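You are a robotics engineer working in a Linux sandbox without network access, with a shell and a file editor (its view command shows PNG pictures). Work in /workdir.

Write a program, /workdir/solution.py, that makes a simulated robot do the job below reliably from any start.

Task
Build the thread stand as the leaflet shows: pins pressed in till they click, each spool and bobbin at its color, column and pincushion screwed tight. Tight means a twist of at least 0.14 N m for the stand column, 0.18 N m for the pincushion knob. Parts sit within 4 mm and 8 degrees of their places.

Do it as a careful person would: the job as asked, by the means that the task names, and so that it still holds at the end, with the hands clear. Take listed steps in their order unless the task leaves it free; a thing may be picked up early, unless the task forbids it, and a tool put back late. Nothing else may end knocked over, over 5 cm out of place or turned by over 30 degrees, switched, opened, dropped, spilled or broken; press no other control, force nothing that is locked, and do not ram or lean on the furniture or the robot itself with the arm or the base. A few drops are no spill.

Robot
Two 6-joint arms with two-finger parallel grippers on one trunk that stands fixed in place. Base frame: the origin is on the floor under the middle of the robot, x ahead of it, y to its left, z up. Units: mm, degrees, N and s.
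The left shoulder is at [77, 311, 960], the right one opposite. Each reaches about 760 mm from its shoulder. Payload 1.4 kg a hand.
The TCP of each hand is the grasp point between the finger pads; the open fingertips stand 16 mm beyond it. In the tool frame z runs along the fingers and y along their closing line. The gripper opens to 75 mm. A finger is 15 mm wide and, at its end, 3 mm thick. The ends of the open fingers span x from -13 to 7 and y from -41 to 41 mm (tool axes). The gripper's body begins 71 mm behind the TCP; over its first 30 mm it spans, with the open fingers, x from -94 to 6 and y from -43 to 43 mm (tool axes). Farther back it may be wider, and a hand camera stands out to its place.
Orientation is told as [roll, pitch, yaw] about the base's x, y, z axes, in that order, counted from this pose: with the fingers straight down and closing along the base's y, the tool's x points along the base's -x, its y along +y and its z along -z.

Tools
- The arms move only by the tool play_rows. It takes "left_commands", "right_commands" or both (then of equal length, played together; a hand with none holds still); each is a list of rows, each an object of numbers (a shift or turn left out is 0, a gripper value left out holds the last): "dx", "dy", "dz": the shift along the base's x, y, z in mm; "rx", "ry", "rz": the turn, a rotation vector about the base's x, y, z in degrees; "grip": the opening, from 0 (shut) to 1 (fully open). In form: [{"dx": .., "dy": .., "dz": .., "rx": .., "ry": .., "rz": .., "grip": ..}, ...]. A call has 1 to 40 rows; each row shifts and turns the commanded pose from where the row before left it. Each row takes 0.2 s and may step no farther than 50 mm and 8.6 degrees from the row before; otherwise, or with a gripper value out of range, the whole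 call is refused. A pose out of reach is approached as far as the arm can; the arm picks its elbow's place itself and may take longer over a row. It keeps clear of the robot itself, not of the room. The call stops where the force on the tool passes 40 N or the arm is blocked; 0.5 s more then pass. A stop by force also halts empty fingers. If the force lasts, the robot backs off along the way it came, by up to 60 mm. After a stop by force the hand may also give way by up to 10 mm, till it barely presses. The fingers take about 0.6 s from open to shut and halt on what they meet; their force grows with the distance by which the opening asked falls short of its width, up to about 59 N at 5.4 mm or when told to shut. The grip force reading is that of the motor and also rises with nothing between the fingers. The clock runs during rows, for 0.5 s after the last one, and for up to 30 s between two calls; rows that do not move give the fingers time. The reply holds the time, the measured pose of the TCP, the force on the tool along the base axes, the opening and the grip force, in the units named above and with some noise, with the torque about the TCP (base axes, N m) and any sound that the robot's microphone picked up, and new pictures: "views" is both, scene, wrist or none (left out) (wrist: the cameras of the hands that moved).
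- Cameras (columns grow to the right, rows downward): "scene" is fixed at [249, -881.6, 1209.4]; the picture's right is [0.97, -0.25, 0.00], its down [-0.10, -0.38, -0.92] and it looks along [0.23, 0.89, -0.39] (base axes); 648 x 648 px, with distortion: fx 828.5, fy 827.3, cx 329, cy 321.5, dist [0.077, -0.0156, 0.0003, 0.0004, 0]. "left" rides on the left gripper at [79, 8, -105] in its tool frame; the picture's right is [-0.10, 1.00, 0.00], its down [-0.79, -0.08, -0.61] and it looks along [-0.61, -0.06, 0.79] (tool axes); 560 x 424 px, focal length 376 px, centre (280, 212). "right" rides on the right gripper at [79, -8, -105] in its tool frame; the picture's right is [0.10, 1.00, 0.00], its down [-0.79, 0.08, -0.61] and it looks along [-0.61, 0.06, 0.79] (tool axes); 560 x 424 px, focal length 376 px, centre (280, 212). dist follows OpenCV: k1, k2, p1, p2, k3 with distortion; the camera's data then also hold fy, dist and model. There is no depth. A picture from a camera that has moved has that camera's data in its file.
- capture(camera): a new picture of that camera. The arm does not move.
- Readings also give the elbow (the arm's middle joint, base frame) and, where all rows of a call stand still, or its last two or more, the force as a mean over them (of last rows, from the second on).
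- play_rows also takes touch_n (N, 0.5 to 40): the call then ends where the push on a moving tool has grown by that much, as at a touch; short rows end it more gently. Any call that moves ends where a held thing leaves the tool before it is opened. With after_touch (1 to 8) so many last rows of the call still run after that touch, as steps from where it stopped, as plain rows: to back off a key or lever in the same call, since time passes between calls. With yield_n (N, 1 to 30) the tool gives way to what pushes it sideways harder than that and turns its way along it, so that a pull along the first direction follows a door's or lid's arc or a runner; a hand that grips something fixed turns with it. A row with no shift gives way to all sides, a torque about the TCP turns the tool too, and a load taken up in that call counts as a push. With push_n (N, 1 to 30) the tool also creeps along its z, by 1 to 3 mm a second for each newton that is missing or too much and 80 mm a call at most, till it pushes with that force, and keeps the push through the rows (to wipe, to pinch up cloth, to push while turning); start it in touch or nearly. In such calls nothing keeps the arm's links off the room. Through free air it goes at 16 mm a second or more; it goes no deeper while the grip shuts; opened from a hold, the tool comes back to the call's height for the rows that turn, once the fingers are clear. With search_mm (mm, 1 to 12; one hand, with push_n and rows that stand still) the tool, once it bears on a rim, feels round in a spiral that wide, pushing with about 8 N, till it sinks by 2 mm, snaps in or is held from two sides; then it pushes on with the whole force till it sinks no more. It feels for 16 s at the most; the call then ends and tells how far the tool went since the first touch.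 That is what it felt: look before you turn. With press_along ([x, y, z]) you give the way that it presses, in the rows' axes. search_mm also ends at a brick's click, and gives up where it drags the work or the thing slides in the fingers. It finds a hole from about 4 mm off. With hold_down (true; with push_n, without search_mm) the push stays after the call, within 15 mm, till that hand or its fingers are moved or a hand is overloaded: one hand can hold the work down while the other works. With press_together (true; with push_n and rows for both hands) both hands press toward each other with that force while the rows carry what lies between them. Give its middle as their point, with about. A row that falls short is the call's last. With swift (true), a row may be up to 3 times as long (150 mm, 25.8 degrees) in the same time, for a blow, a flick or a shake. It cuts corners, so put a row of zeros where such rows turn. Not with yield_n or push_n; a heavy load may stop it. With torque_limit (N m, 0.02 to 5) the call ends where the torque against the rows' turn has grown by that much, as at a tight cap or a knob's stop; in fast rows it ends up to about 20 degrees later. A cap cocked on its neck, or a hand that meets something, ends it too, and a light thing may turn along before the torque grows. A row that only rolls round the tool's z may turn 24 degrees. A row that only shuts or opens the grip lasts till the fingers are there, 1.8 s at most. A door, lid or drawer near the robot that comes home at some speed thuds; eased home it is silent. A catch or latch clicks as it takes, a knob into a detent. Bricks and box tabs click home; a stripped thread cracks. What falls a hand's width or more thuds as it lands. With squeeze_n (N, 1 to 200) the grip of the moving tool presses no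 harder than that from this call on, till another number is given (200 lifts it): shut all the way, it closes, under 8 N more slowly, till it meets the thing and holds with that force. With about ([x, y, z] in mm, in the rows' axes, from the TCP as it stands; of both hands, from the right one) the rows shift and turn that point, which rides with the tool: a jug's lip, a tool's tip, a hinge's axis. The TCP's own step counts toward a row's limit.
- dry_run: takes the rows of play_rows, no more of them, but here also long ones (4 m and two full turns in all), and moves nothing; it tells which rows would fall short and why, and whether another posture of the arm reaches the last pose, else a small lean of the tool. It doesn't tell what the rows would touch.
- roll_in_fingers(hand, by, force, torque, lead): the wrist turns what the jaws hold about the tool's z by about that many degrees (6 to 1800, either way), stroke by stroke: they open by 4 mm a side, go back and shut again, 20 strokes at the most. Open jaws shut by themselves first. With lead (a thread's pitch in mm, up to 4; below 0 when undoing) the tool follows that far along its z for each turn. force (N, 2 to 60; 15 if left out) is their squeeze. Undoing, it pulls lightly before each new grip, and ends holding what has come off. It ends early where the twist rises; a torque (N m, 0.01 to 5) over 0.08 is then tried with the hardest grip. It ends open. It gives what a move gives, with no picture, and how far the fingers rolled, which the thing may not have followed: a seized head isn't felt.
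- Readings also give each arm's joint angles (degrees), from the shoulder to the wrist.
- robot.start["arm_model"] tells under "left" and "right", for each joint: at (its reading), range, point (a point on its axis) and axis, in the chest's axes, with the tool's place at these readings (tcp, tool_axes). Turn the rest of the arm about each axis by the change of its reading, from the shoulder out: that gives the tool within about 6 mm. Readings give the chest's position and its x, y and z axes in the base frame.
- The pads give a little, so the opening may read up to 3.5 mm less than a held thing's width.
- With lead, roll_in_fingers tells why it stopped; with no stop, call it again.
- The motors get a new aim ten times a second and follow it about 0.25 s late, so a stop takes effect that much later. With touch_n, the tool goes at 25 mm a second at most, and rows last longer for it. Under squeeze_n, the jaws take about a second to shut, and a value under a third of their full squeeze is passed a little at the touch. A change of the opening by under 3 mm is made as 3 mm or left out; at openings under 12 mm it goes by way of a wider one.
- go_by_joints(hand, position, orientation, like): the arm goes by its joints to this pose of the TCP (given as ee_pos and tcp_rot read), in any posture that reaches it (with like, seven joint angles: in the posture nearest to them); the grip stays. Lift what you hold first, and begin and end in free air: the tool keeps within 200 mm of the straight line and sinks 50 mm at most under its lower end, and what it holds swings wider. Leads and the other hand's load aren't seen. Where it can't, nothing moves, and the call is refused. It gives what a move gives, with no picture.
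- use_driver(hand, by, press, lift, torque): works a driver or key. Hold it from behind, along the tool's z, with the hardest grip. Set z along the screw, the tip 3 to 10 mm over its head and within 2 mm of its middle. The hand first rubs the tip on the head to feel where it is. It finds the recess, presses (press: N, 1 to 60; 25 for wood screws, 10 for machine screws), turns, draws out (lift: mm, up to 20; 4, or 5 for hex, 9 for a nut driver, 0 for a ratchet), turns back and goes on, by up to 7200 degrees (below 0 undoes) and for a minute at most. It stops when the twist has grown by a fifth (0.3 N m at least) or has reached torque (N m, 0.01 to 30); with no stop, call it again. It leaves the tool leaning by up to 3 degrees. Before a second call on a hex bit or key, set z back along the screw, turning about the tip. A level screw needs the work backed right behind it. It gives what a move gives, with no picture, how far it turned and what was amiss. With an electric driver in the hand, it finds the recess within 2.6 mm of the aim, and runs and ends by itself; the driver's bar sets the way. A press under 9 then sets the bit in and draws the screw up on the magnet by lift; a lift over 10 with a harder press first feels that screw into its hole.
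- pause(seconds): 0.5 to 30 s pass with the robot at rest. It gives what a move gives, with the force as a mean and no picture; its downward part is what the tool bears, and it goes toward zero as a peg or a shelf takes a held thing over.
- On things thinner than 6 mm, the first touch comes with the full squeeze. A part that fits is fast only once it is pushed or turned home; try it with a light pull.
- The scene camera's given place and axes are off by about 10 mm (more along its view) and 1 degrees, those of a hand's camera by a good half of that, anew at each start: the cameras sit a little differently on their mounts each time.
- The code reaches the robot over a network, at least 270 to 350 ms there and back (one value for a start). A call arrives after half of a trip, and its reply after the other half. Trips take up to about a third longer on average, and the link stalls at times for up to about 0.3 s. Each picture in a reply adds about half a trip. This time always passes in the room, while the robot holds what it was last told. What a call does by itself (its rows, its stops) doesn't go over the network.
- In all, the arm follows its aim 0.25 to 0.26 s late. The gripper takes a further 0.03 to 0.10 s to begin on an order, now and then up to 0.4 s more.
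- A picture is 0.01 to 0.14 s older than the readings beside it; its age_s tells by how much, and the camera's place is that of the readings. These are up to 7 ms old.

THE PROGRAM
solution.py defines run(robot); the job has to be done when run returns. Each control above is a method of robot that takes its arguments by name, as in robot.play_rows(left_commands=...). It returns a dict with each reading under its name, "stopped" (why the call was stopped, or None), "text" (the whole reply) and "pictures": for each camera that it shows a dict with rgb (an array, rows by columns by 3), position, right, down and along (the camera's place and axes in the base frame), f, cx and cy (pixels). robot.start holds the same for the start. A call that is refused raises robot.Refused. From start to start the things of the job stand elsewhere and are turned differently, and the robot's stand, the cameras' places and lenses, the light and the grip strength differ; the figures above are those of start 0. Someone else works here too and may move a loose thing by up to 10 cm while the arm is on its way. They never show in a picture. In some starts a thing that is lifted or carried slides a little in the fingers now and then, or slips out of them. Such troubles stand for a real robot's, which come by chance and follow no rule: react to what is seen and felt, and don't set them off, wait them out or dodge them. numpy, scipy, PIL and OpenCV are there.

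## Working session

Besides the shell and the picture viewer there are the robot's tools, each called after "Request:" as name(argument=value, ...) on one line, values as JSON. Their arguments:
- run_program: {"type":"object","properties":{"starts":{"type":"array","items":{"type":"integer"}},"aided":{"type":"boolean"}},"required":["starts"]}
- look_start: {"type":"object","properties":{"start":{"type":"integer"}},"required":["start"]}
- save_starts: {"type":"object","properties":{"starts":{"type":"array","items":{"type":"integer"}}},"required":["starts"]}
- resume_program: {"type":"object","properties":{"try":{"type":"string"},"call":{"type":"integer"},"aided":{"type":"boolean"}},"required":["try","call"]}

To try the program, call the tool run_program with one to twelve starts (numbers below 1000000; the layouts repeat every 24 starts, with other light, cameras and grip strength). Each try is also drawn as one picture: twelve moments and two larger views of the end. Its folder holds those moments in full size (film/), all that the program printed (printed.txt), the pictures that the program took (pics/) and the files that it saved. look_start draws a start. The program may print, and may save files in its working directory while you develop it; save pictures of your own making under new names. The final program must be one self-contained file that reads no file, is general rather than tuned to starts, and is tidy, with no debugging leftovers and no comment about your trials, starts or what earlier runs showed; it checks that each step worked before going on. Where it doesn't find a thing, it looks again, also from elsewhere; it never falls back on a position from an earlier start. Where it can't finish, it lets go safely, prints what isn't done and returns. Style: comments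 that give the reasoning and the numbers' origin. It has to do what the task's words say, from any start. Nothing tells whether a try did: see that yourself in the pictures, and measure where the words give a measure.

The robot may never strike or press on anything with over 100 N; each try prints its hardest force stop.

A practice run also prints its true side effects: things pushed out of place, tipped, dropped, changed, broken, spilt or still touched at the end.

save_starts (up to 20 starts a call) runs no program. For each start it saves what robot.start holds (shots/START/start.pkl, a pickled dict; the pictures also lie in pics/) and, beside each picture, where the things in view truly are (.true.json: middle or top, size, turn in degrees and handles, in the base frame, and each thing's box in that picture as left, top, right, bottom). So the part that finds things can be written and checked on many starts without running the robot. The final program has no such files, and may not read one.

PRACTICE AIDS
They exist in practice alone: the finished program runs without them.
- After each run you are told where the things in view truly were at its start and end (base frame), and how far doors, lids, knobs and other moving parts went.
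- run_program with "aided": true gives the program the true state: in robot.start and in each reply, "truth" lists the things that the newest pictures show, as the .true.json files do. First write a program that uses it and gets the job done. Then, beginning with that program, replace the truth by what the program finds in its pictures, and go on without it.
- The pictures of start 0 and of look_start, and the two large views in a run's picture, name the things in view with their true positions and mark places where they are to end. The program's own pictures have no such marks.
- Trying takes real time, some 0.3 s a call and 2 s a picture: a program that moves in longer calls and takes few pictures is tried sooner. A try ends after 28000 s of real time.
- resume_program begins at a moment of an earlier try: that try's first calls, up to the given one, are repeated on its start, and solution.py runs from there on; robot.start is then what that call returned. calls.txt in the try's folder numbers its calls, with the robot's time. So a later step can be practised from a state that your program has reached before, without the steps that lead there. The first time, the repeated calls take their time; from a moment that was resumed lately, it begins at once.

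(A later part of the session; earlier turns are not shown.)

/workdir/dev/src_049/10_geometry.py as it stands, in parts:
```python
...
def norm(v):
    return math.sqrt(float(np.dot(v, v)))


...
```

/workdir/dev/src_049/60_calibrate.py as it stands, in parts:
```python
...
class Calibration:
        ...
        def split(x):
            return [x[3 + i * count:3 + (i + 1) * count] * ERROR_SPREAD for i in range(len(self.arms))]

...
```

View /workdir/dev/f1.png

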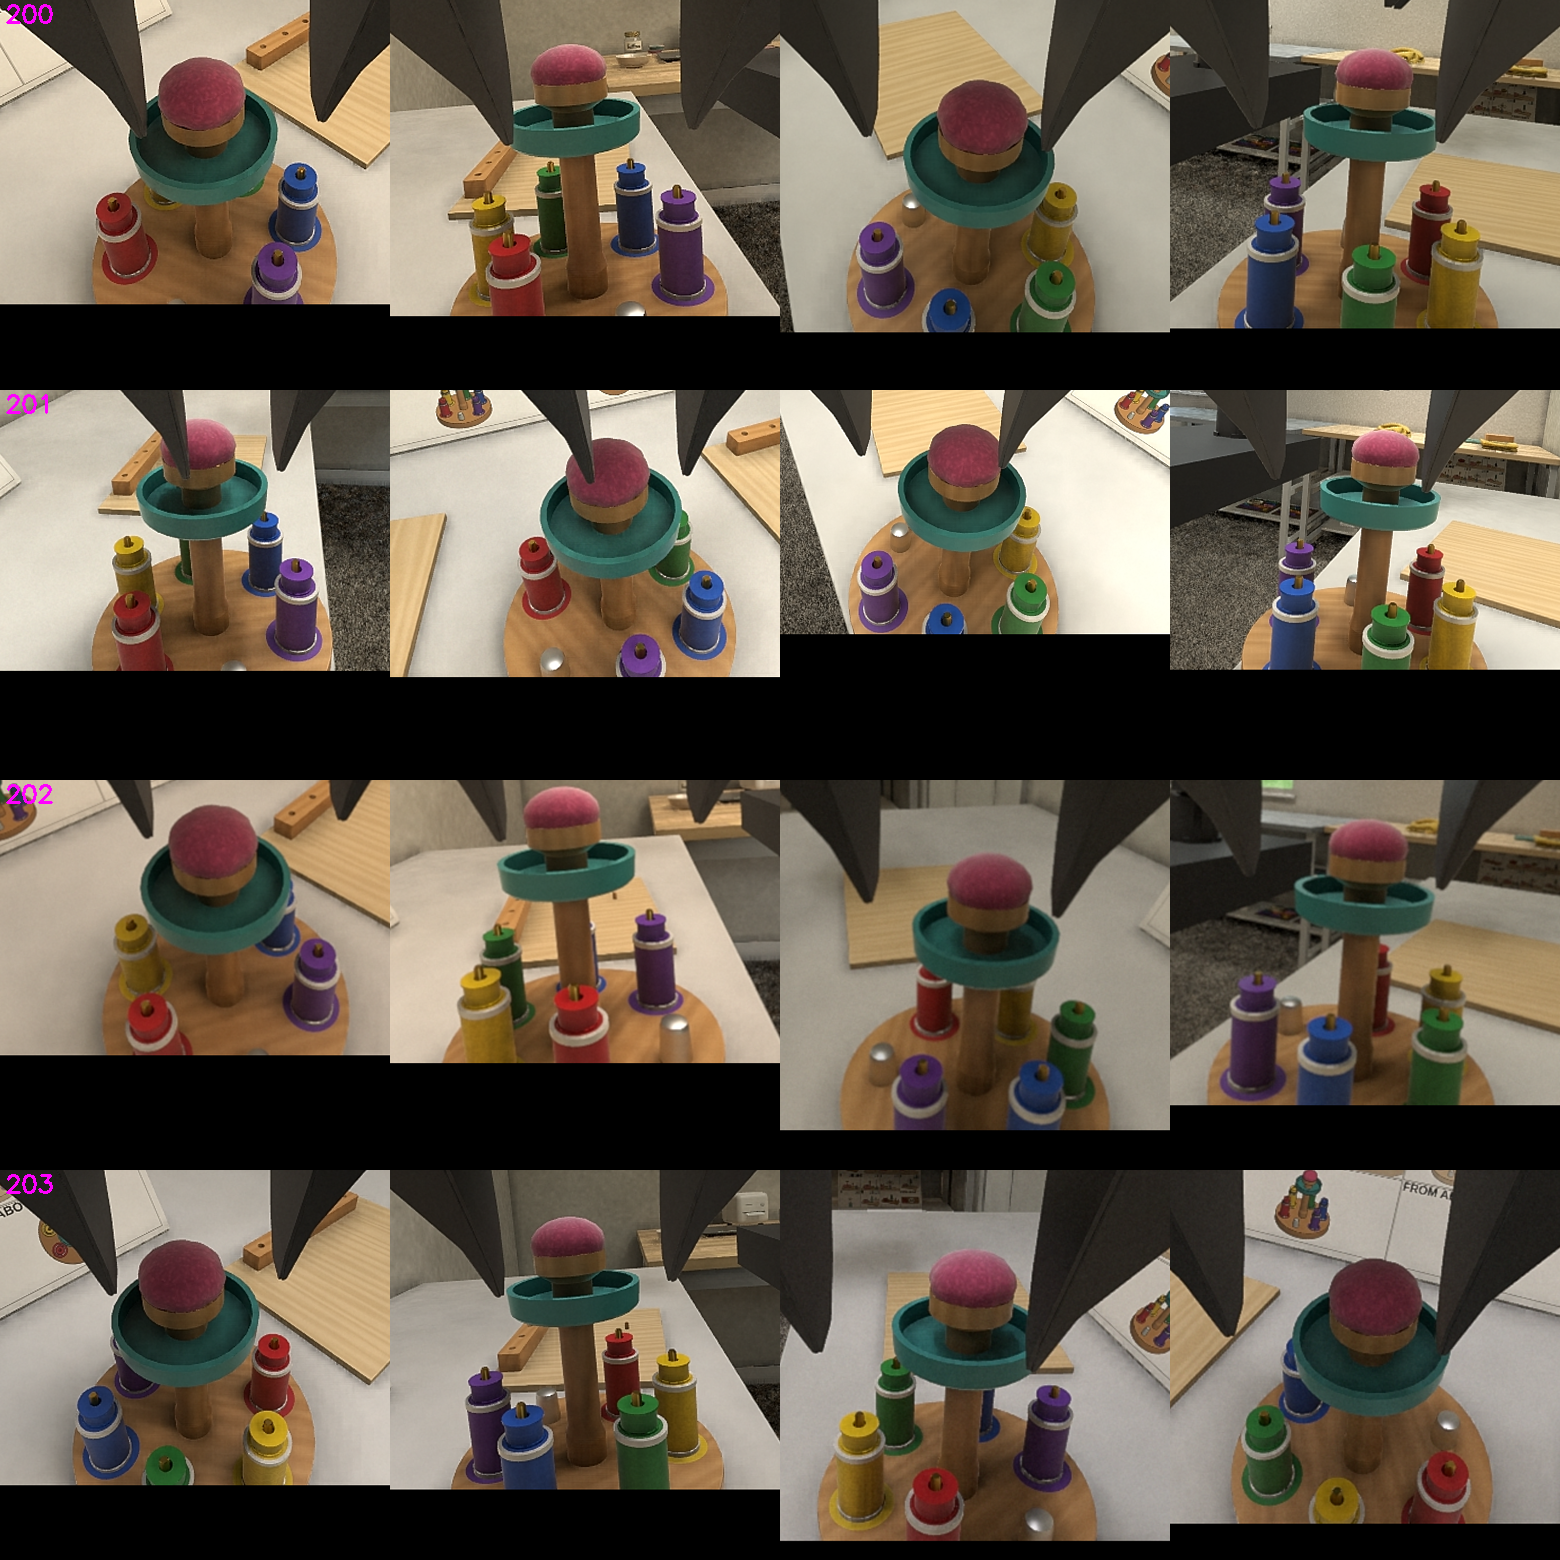

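View /workdir/dev/f2.png

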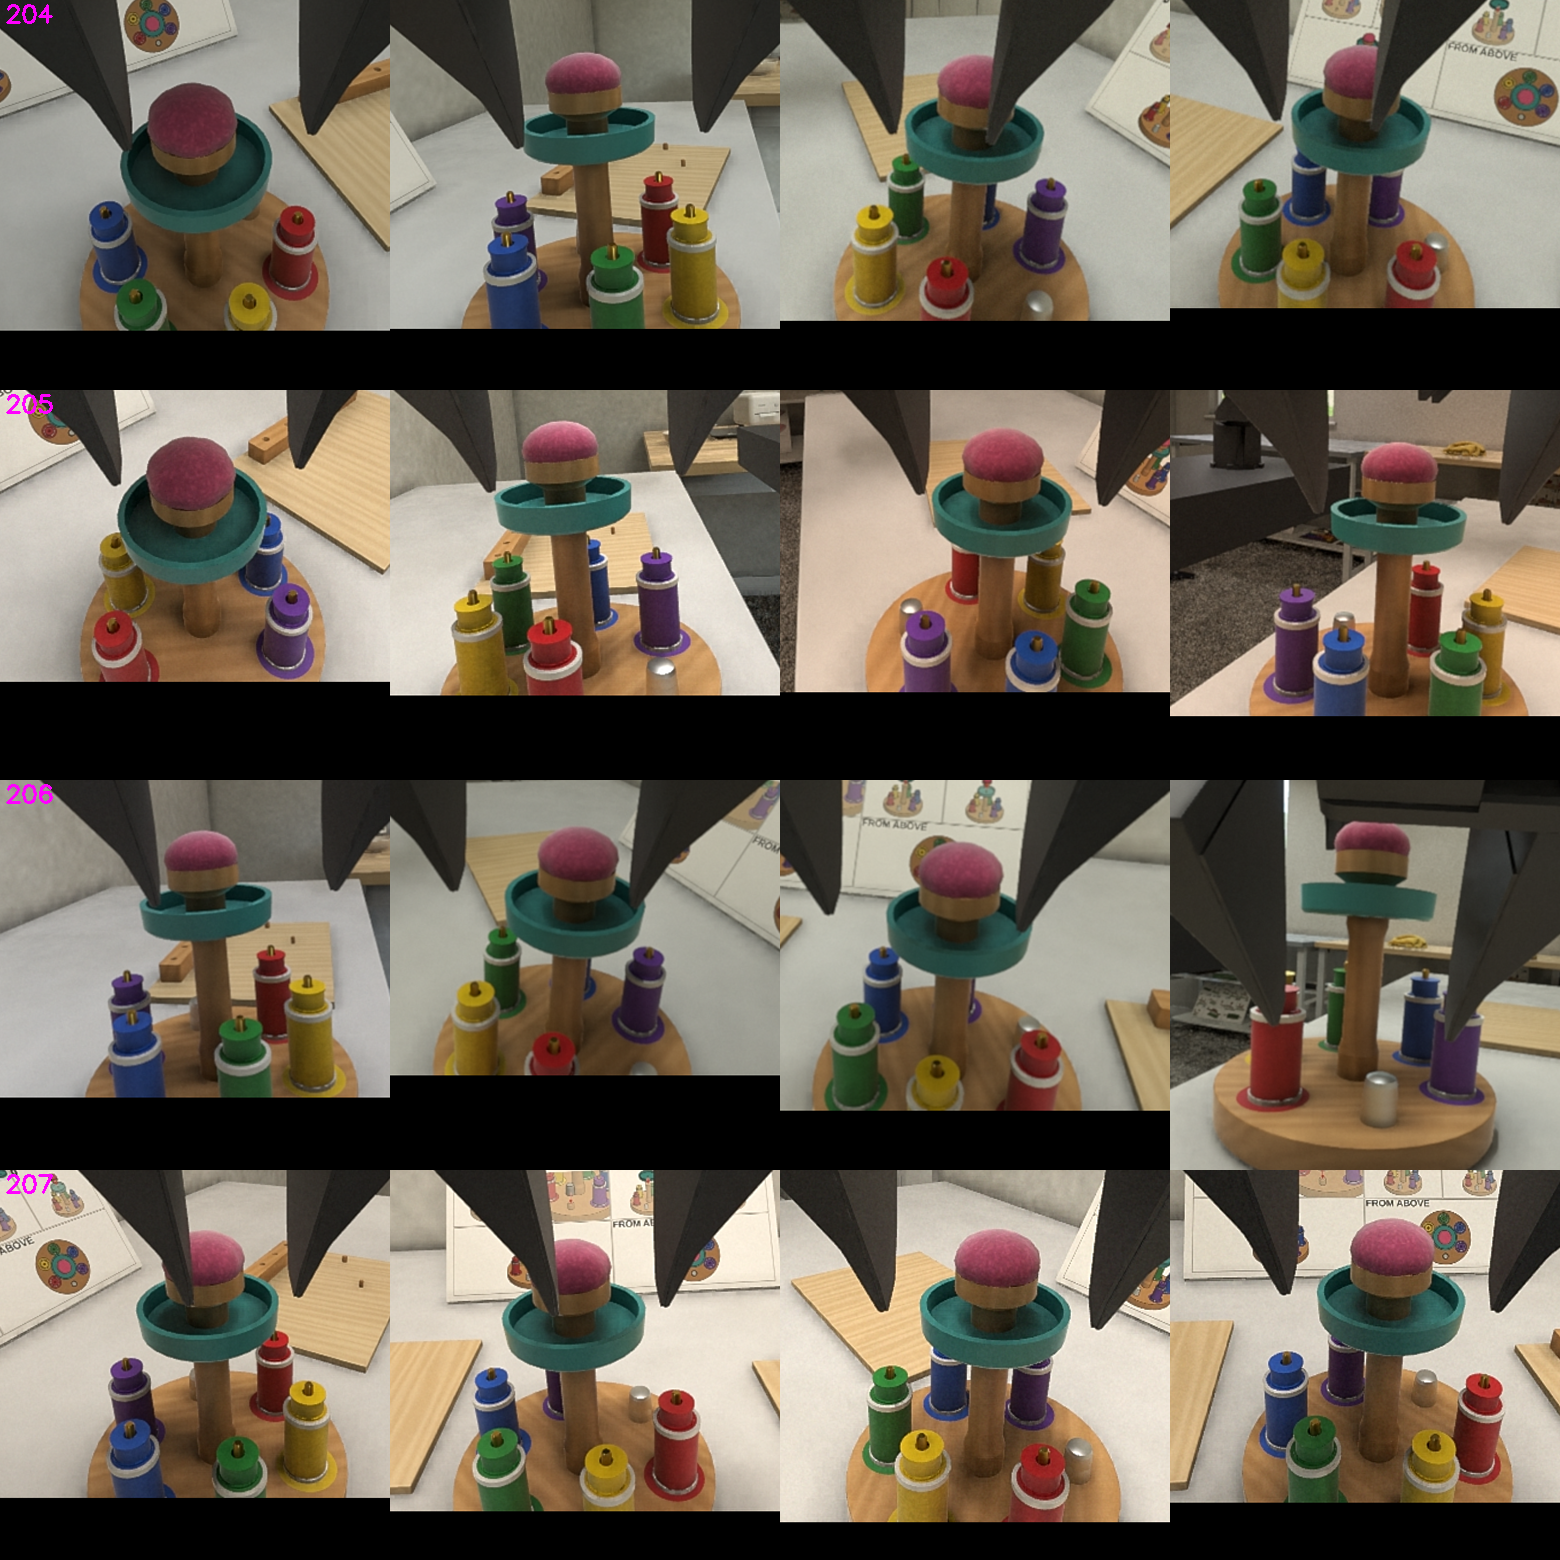

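View /workdir/dev/f3.png

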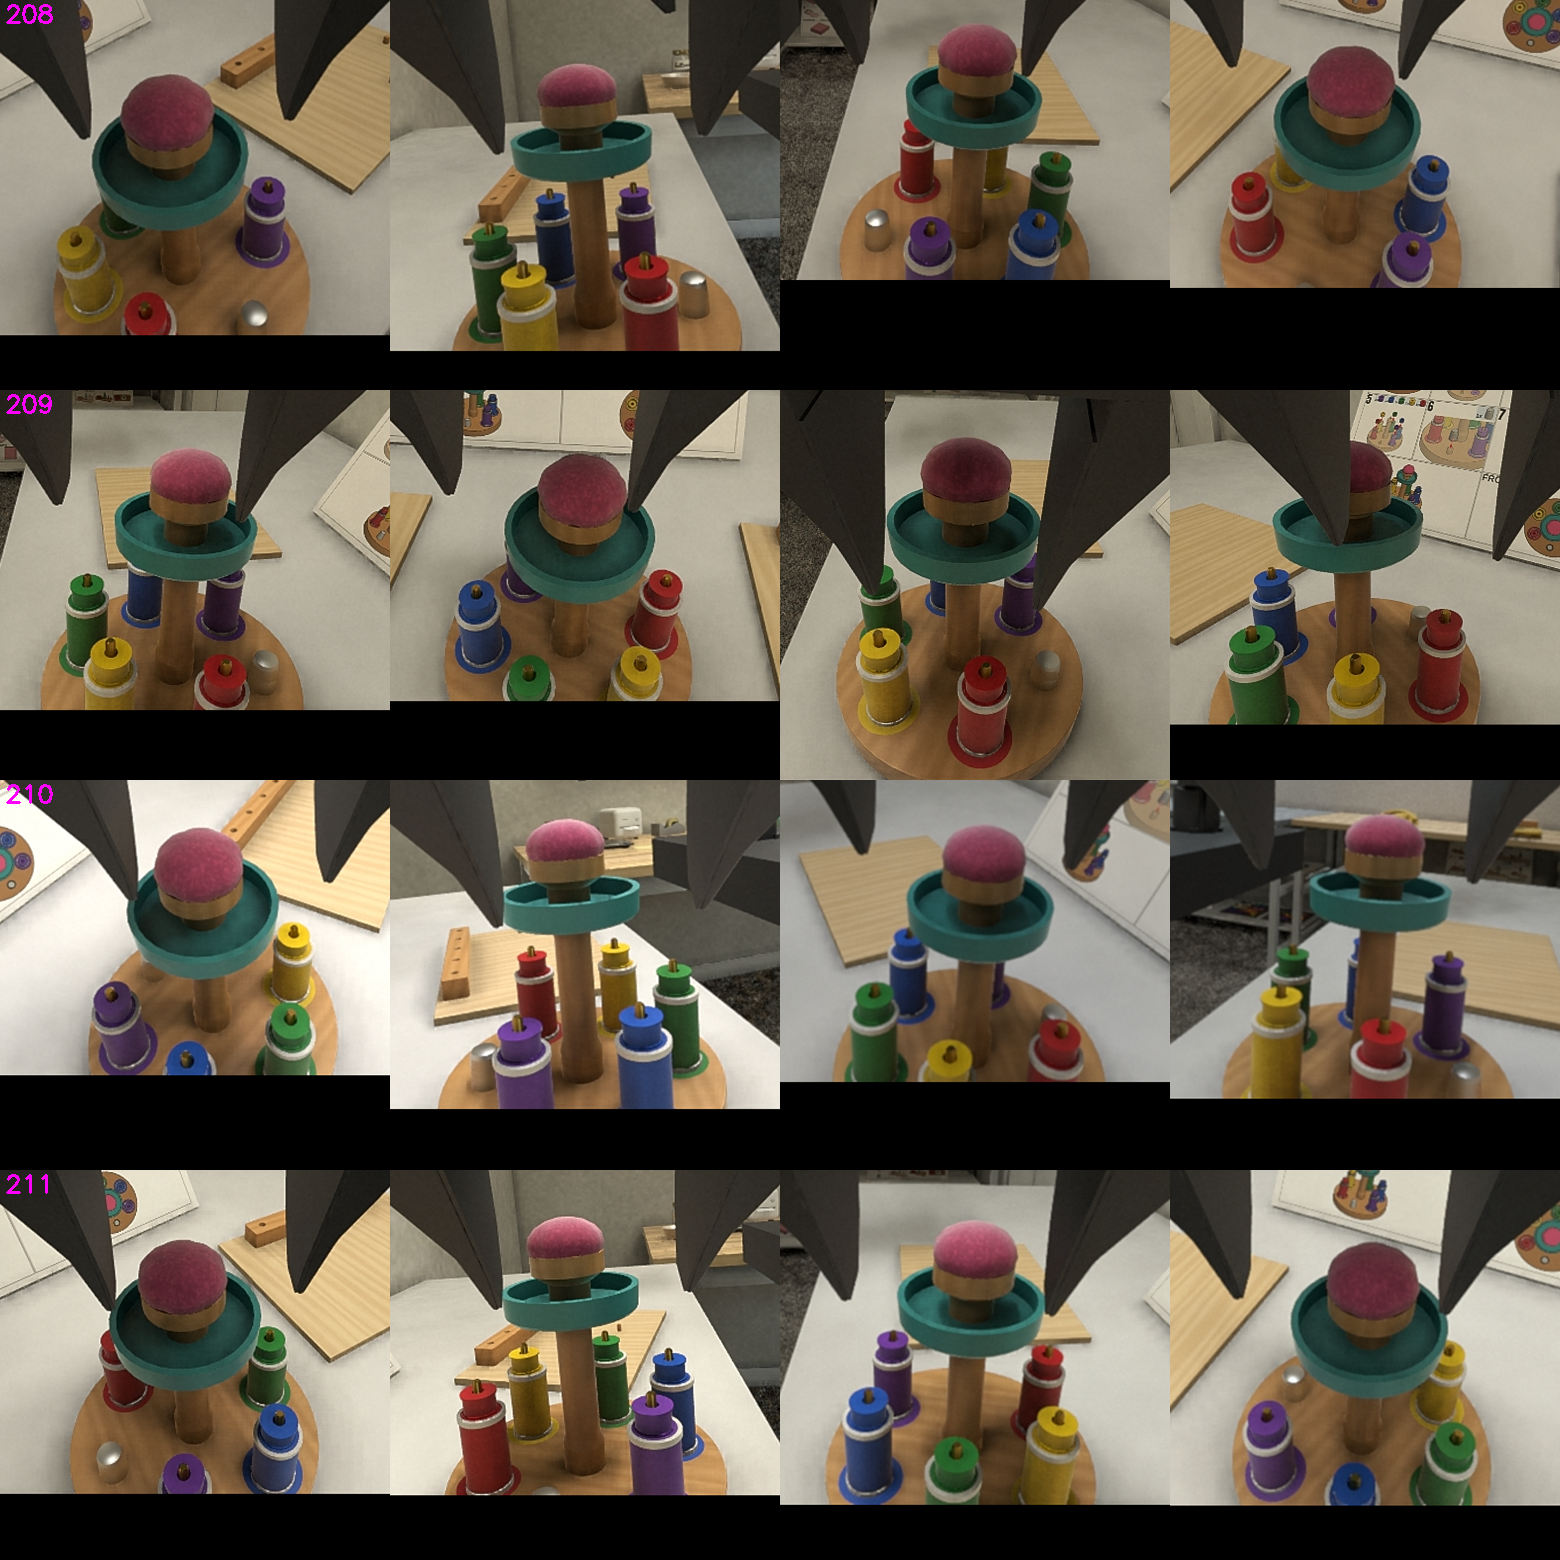

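```bash
cd /workdir/dev; cat > t43.py <<'EOF'
import numpy as np
# base x,y,turn ; bobbins red..purple ; thimble  (true end positions)
D={200:(367,14,-159,[402,59,423,6,388,-38,332,-30,311,23,346,67]),201:(385,-26,-156,[418,19,441,-33,407,-79,350,-72,327,-20,361,25]),
202:(372,85,-111,[363,141,416,121,425,65,380,29,327,50,318,105]),203:(383,45,36,[359,-6,326,39,349,91,406,97,439,51,415,-1]),
204:(423,111,25,[391,63,367,115,399,162,456,157,480,105,447,58]),205:(376,79,-123,[378,136,426,106,423,49,373,23,325,54,328,110]),
206:(417,120,30,[389,71,360,120,389,169,446,169,474,121,445,70]),207:(462,-30,47,[449,-86,408,-46,421,9,475,26,516,-13,503,-69]),
208:(361,66,-87,[329,114,386,117,417,69,391,18,334,15,303,62]),209:(381,7,69,[391,-49,338,-29,328,27,371,63,425,44,434,-12]),
210:(394,14,79,[413,-39,357,-29,338,25,375,67,431,57,449,3]),211:(380,63,167,[435,80,422,25,367,8,326,47,339,103,393,118])}
for s,(x,y,t,P) in D.items():
    a=np.radians(t-150-60*np.arange(6)); print(s,np.linalg.norm(np.reshape(P,(6,2))-[x,y]-57.4*np.c_[np.cos(a),np.sin(a)],axis=1).round(1))
EOF
python t43.py; cat > t44.py <<'EOF'
import cv2,glob,numpy as np,sys
s,t0,t1,n=sys.argv[1],*map(float,sys.argv[2:5]); d=f'/workdir/runs/049_start{s}'
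T={int(l.split()[0]):float(l.split()[1]) for l in open(d+'/calls.txt') if l[0].isdigit()}
F=sorted((int(f.split('/')[-1].split('_')[0]),f) for f in glob.glob(d+'/pics/*.png')); F=[(k,f) for k,f in F if t0<=T.get(k,0)<=t1]; print(len(F))
F=[F[i] for i in np.linspace(0,len(F)-1,int(n)).astype(int)]; ims=[]
for k,f in F:
    im=cv2.resize(cv2.imread(f)[::-1,::-1][80:424,90:470],(228,206),interpolation=cv2.INTER_AREA); cv2.putText(im,'%d'%T[k],(3,16),0,.55,(255,0,255),2); ims.append(im)
cv2.imwrite(sys.argv[5],np.vstack([np.hstack(ims[i:i+7]) for i in range(0,len(ims),7)]))
EOF
python t44.py 203 1440 2250 49 m.png; python t44.py 210 430 960 49 m2.png
```

```text
200 [1.2 1.2 1.6 1.3 0.7 0.7]
201 [1.6 1.5 1.5 1.3 0.9 1.6]
202 [0.7 0.6 0.8 1.2 1.2 0.7]
203 [1.6 0.1 0.5 0.6 1.1 1.8]
204 [1.3 1.5 1.1 1.  1.  1. ]
205 [1.1 1.5 1.7 1.3 1.1 0.3]
206 [1.  0.4 1.  0.8 1.1 0.8]
207 [0.1 1.2 1.  0.1 0.9 1. ]
208 [0.8 1.1 1.3 1.3 1.  1.2]
209 [1.2 1.6 0.8 1.2 1.1 1.7]
210 [1.3 0.7 0.3 1.3 0.7 1.3]
211 [0.2 1.1 0.9 1.2 1.3 0.9]
112
65
```

View /workdir/dev/m.png

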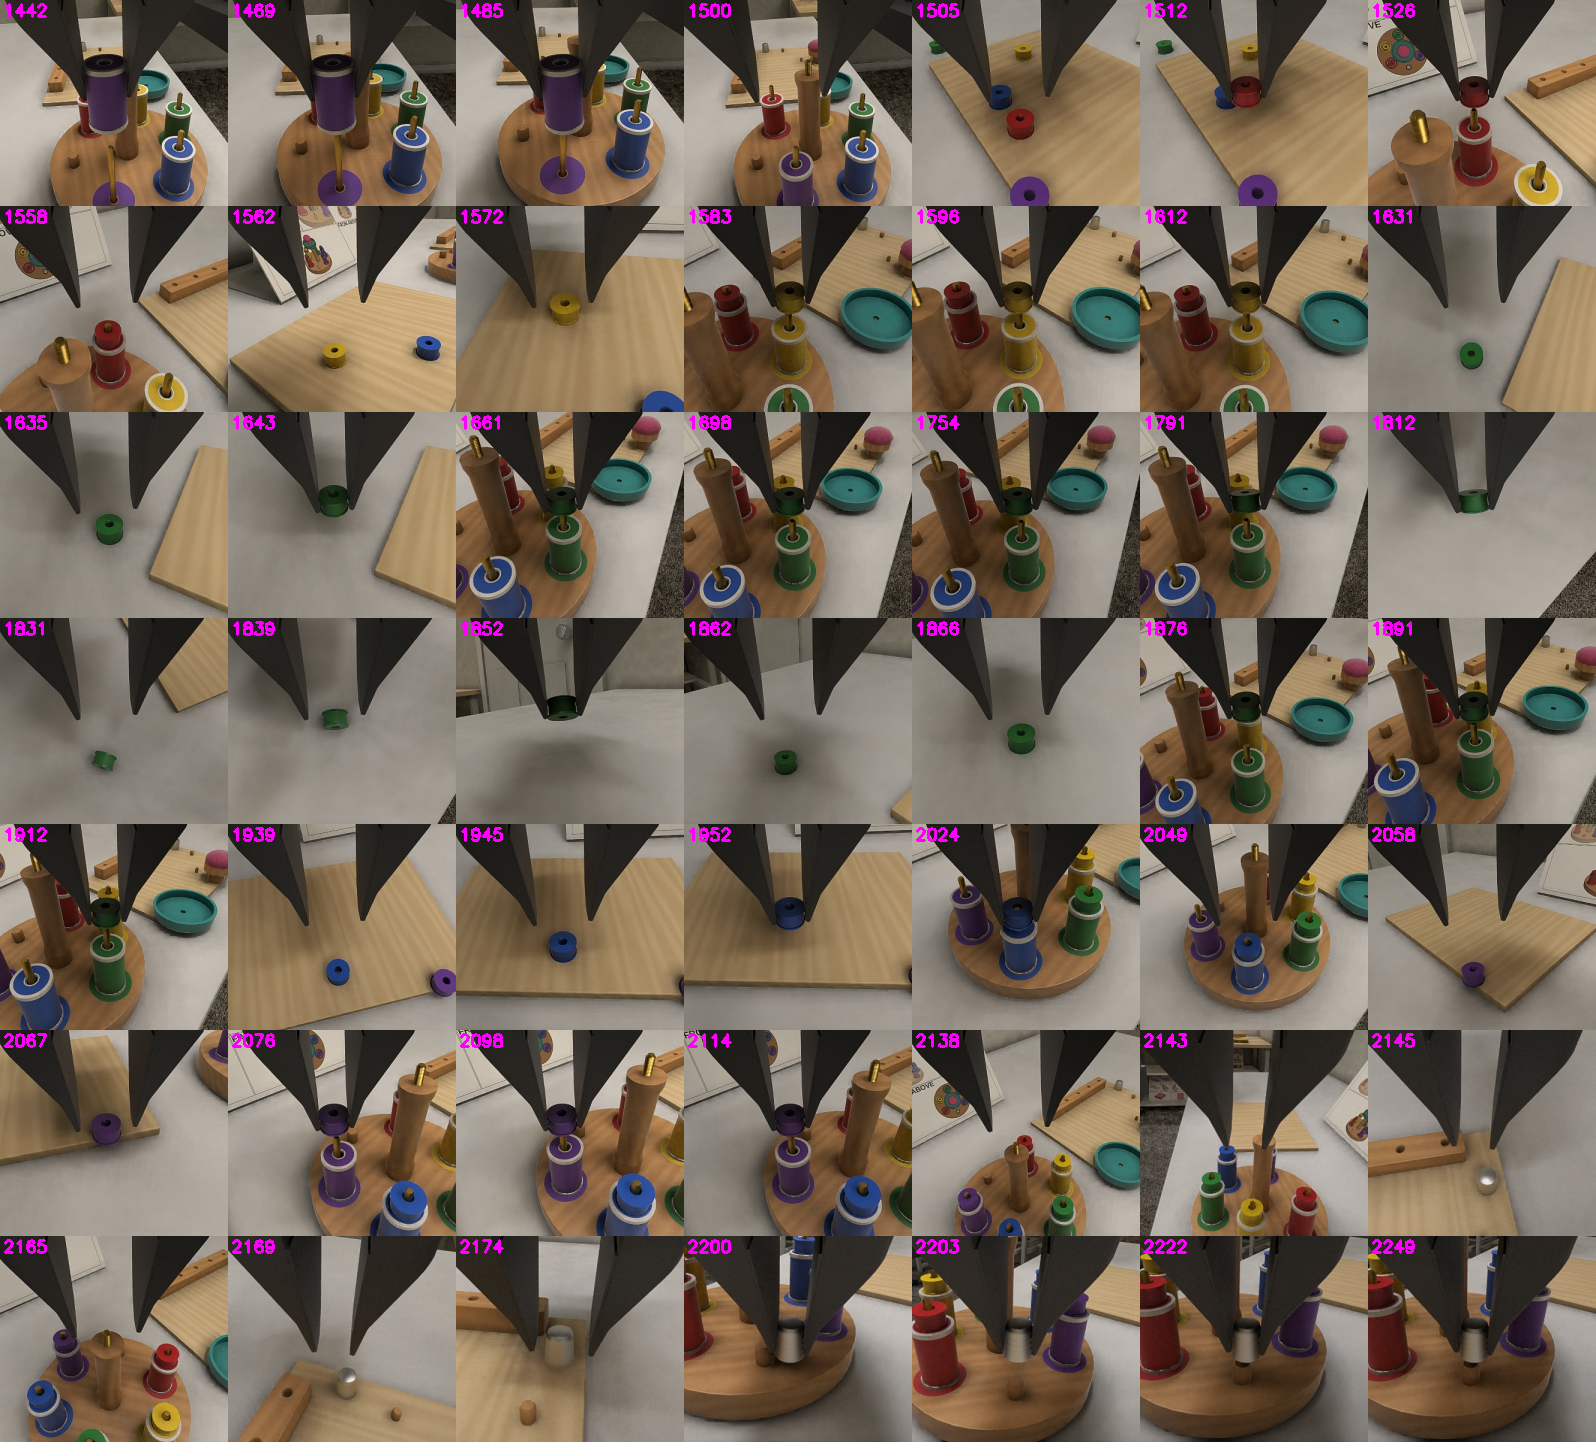

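View /workdir/dev/m2.png

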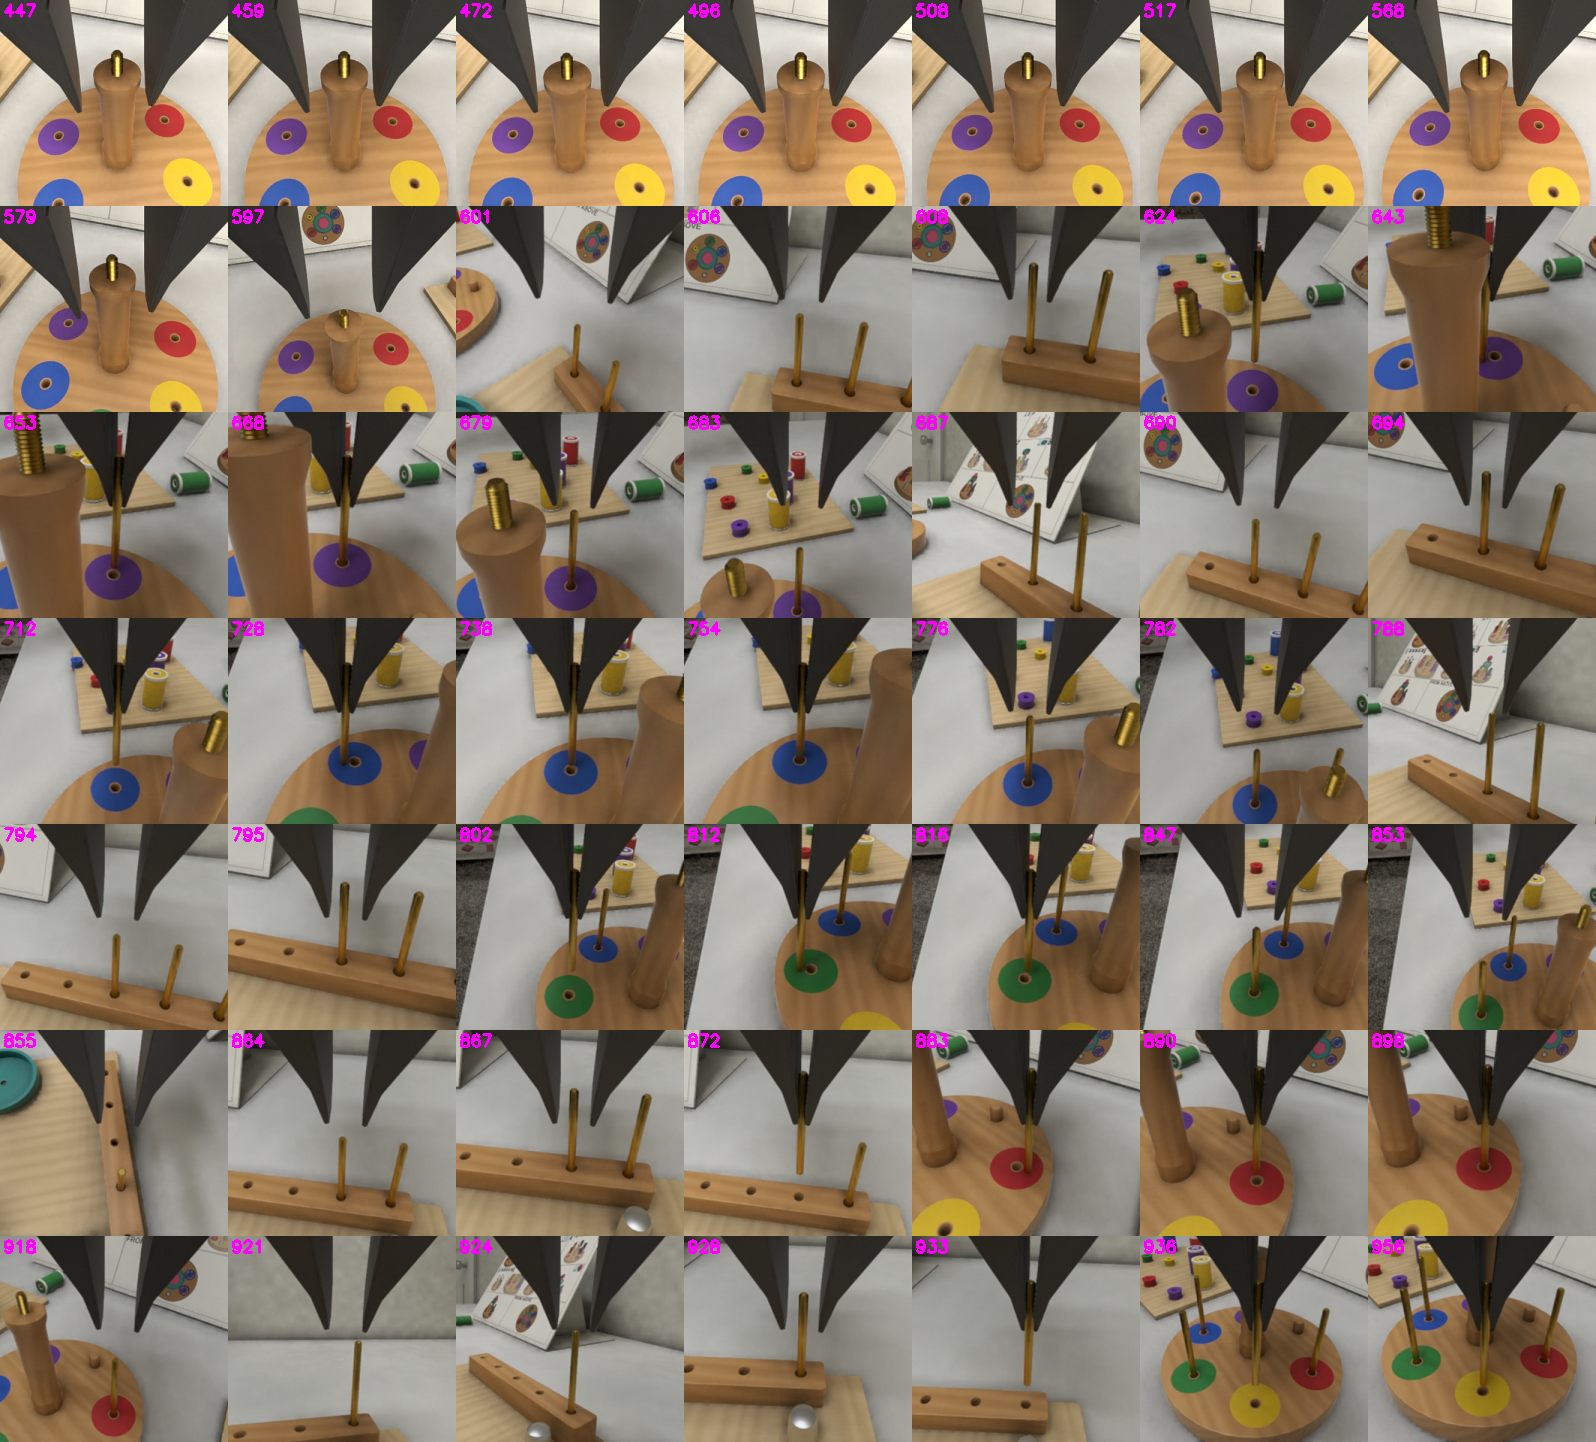

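```bash
cd /workdir; cmp solution.py runs/049_start211/solution.py && echo "identical to the tested file"; grep -n -i "truth\|pickle\|open(\|imread\|imwrite\|trial\|practice\|layout\|debug\|todo\|start [0-9]\|starts\b" solution.py | cut -c1-160; grep -n "print(" solution.py; grep -h Trouble runs/049_*/printed.txt
```

```text
identical to the tested file
412:        The shoulder does it alone, since it starts with hardly a jerk. Its friction may be
451:        Joints break loose with a jerk, so as few as will do are moved; each nudge starts
1512:            # The fingers' ends are 16 mm beyond the TCP, and start 12 mm over the thing.
2198:# their parts from about 1.4 mm off, and the distance is what is least sure. Each round starts
2475:        starts = [max(tried, key=lambda thing: view.agreement(thing.outline(view, others)))]
2478:            starts.append(search(target, [view], (3.5, 3.5), others=others))
2479:        seen = max((fit(start, [view], (0.4, 0.4, 1), (2, 2, 1), others=others, pivot=start.at(0)) for start in starts),
2664:                print("Trouble:", trouble)
2720:        print("Giving up:", trouble)
2727:    print("Not done: " + ", ".join(missing) if missing else "The thread stand is built.")
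Trouble: the green bobbin has tipped in the fingers
Trouble: the thimble does not come down where it should
Trouble: the base is not where it was
Trouble: the pin has tipped in the fingers
Trouble: the red bobbin is not where it was
```

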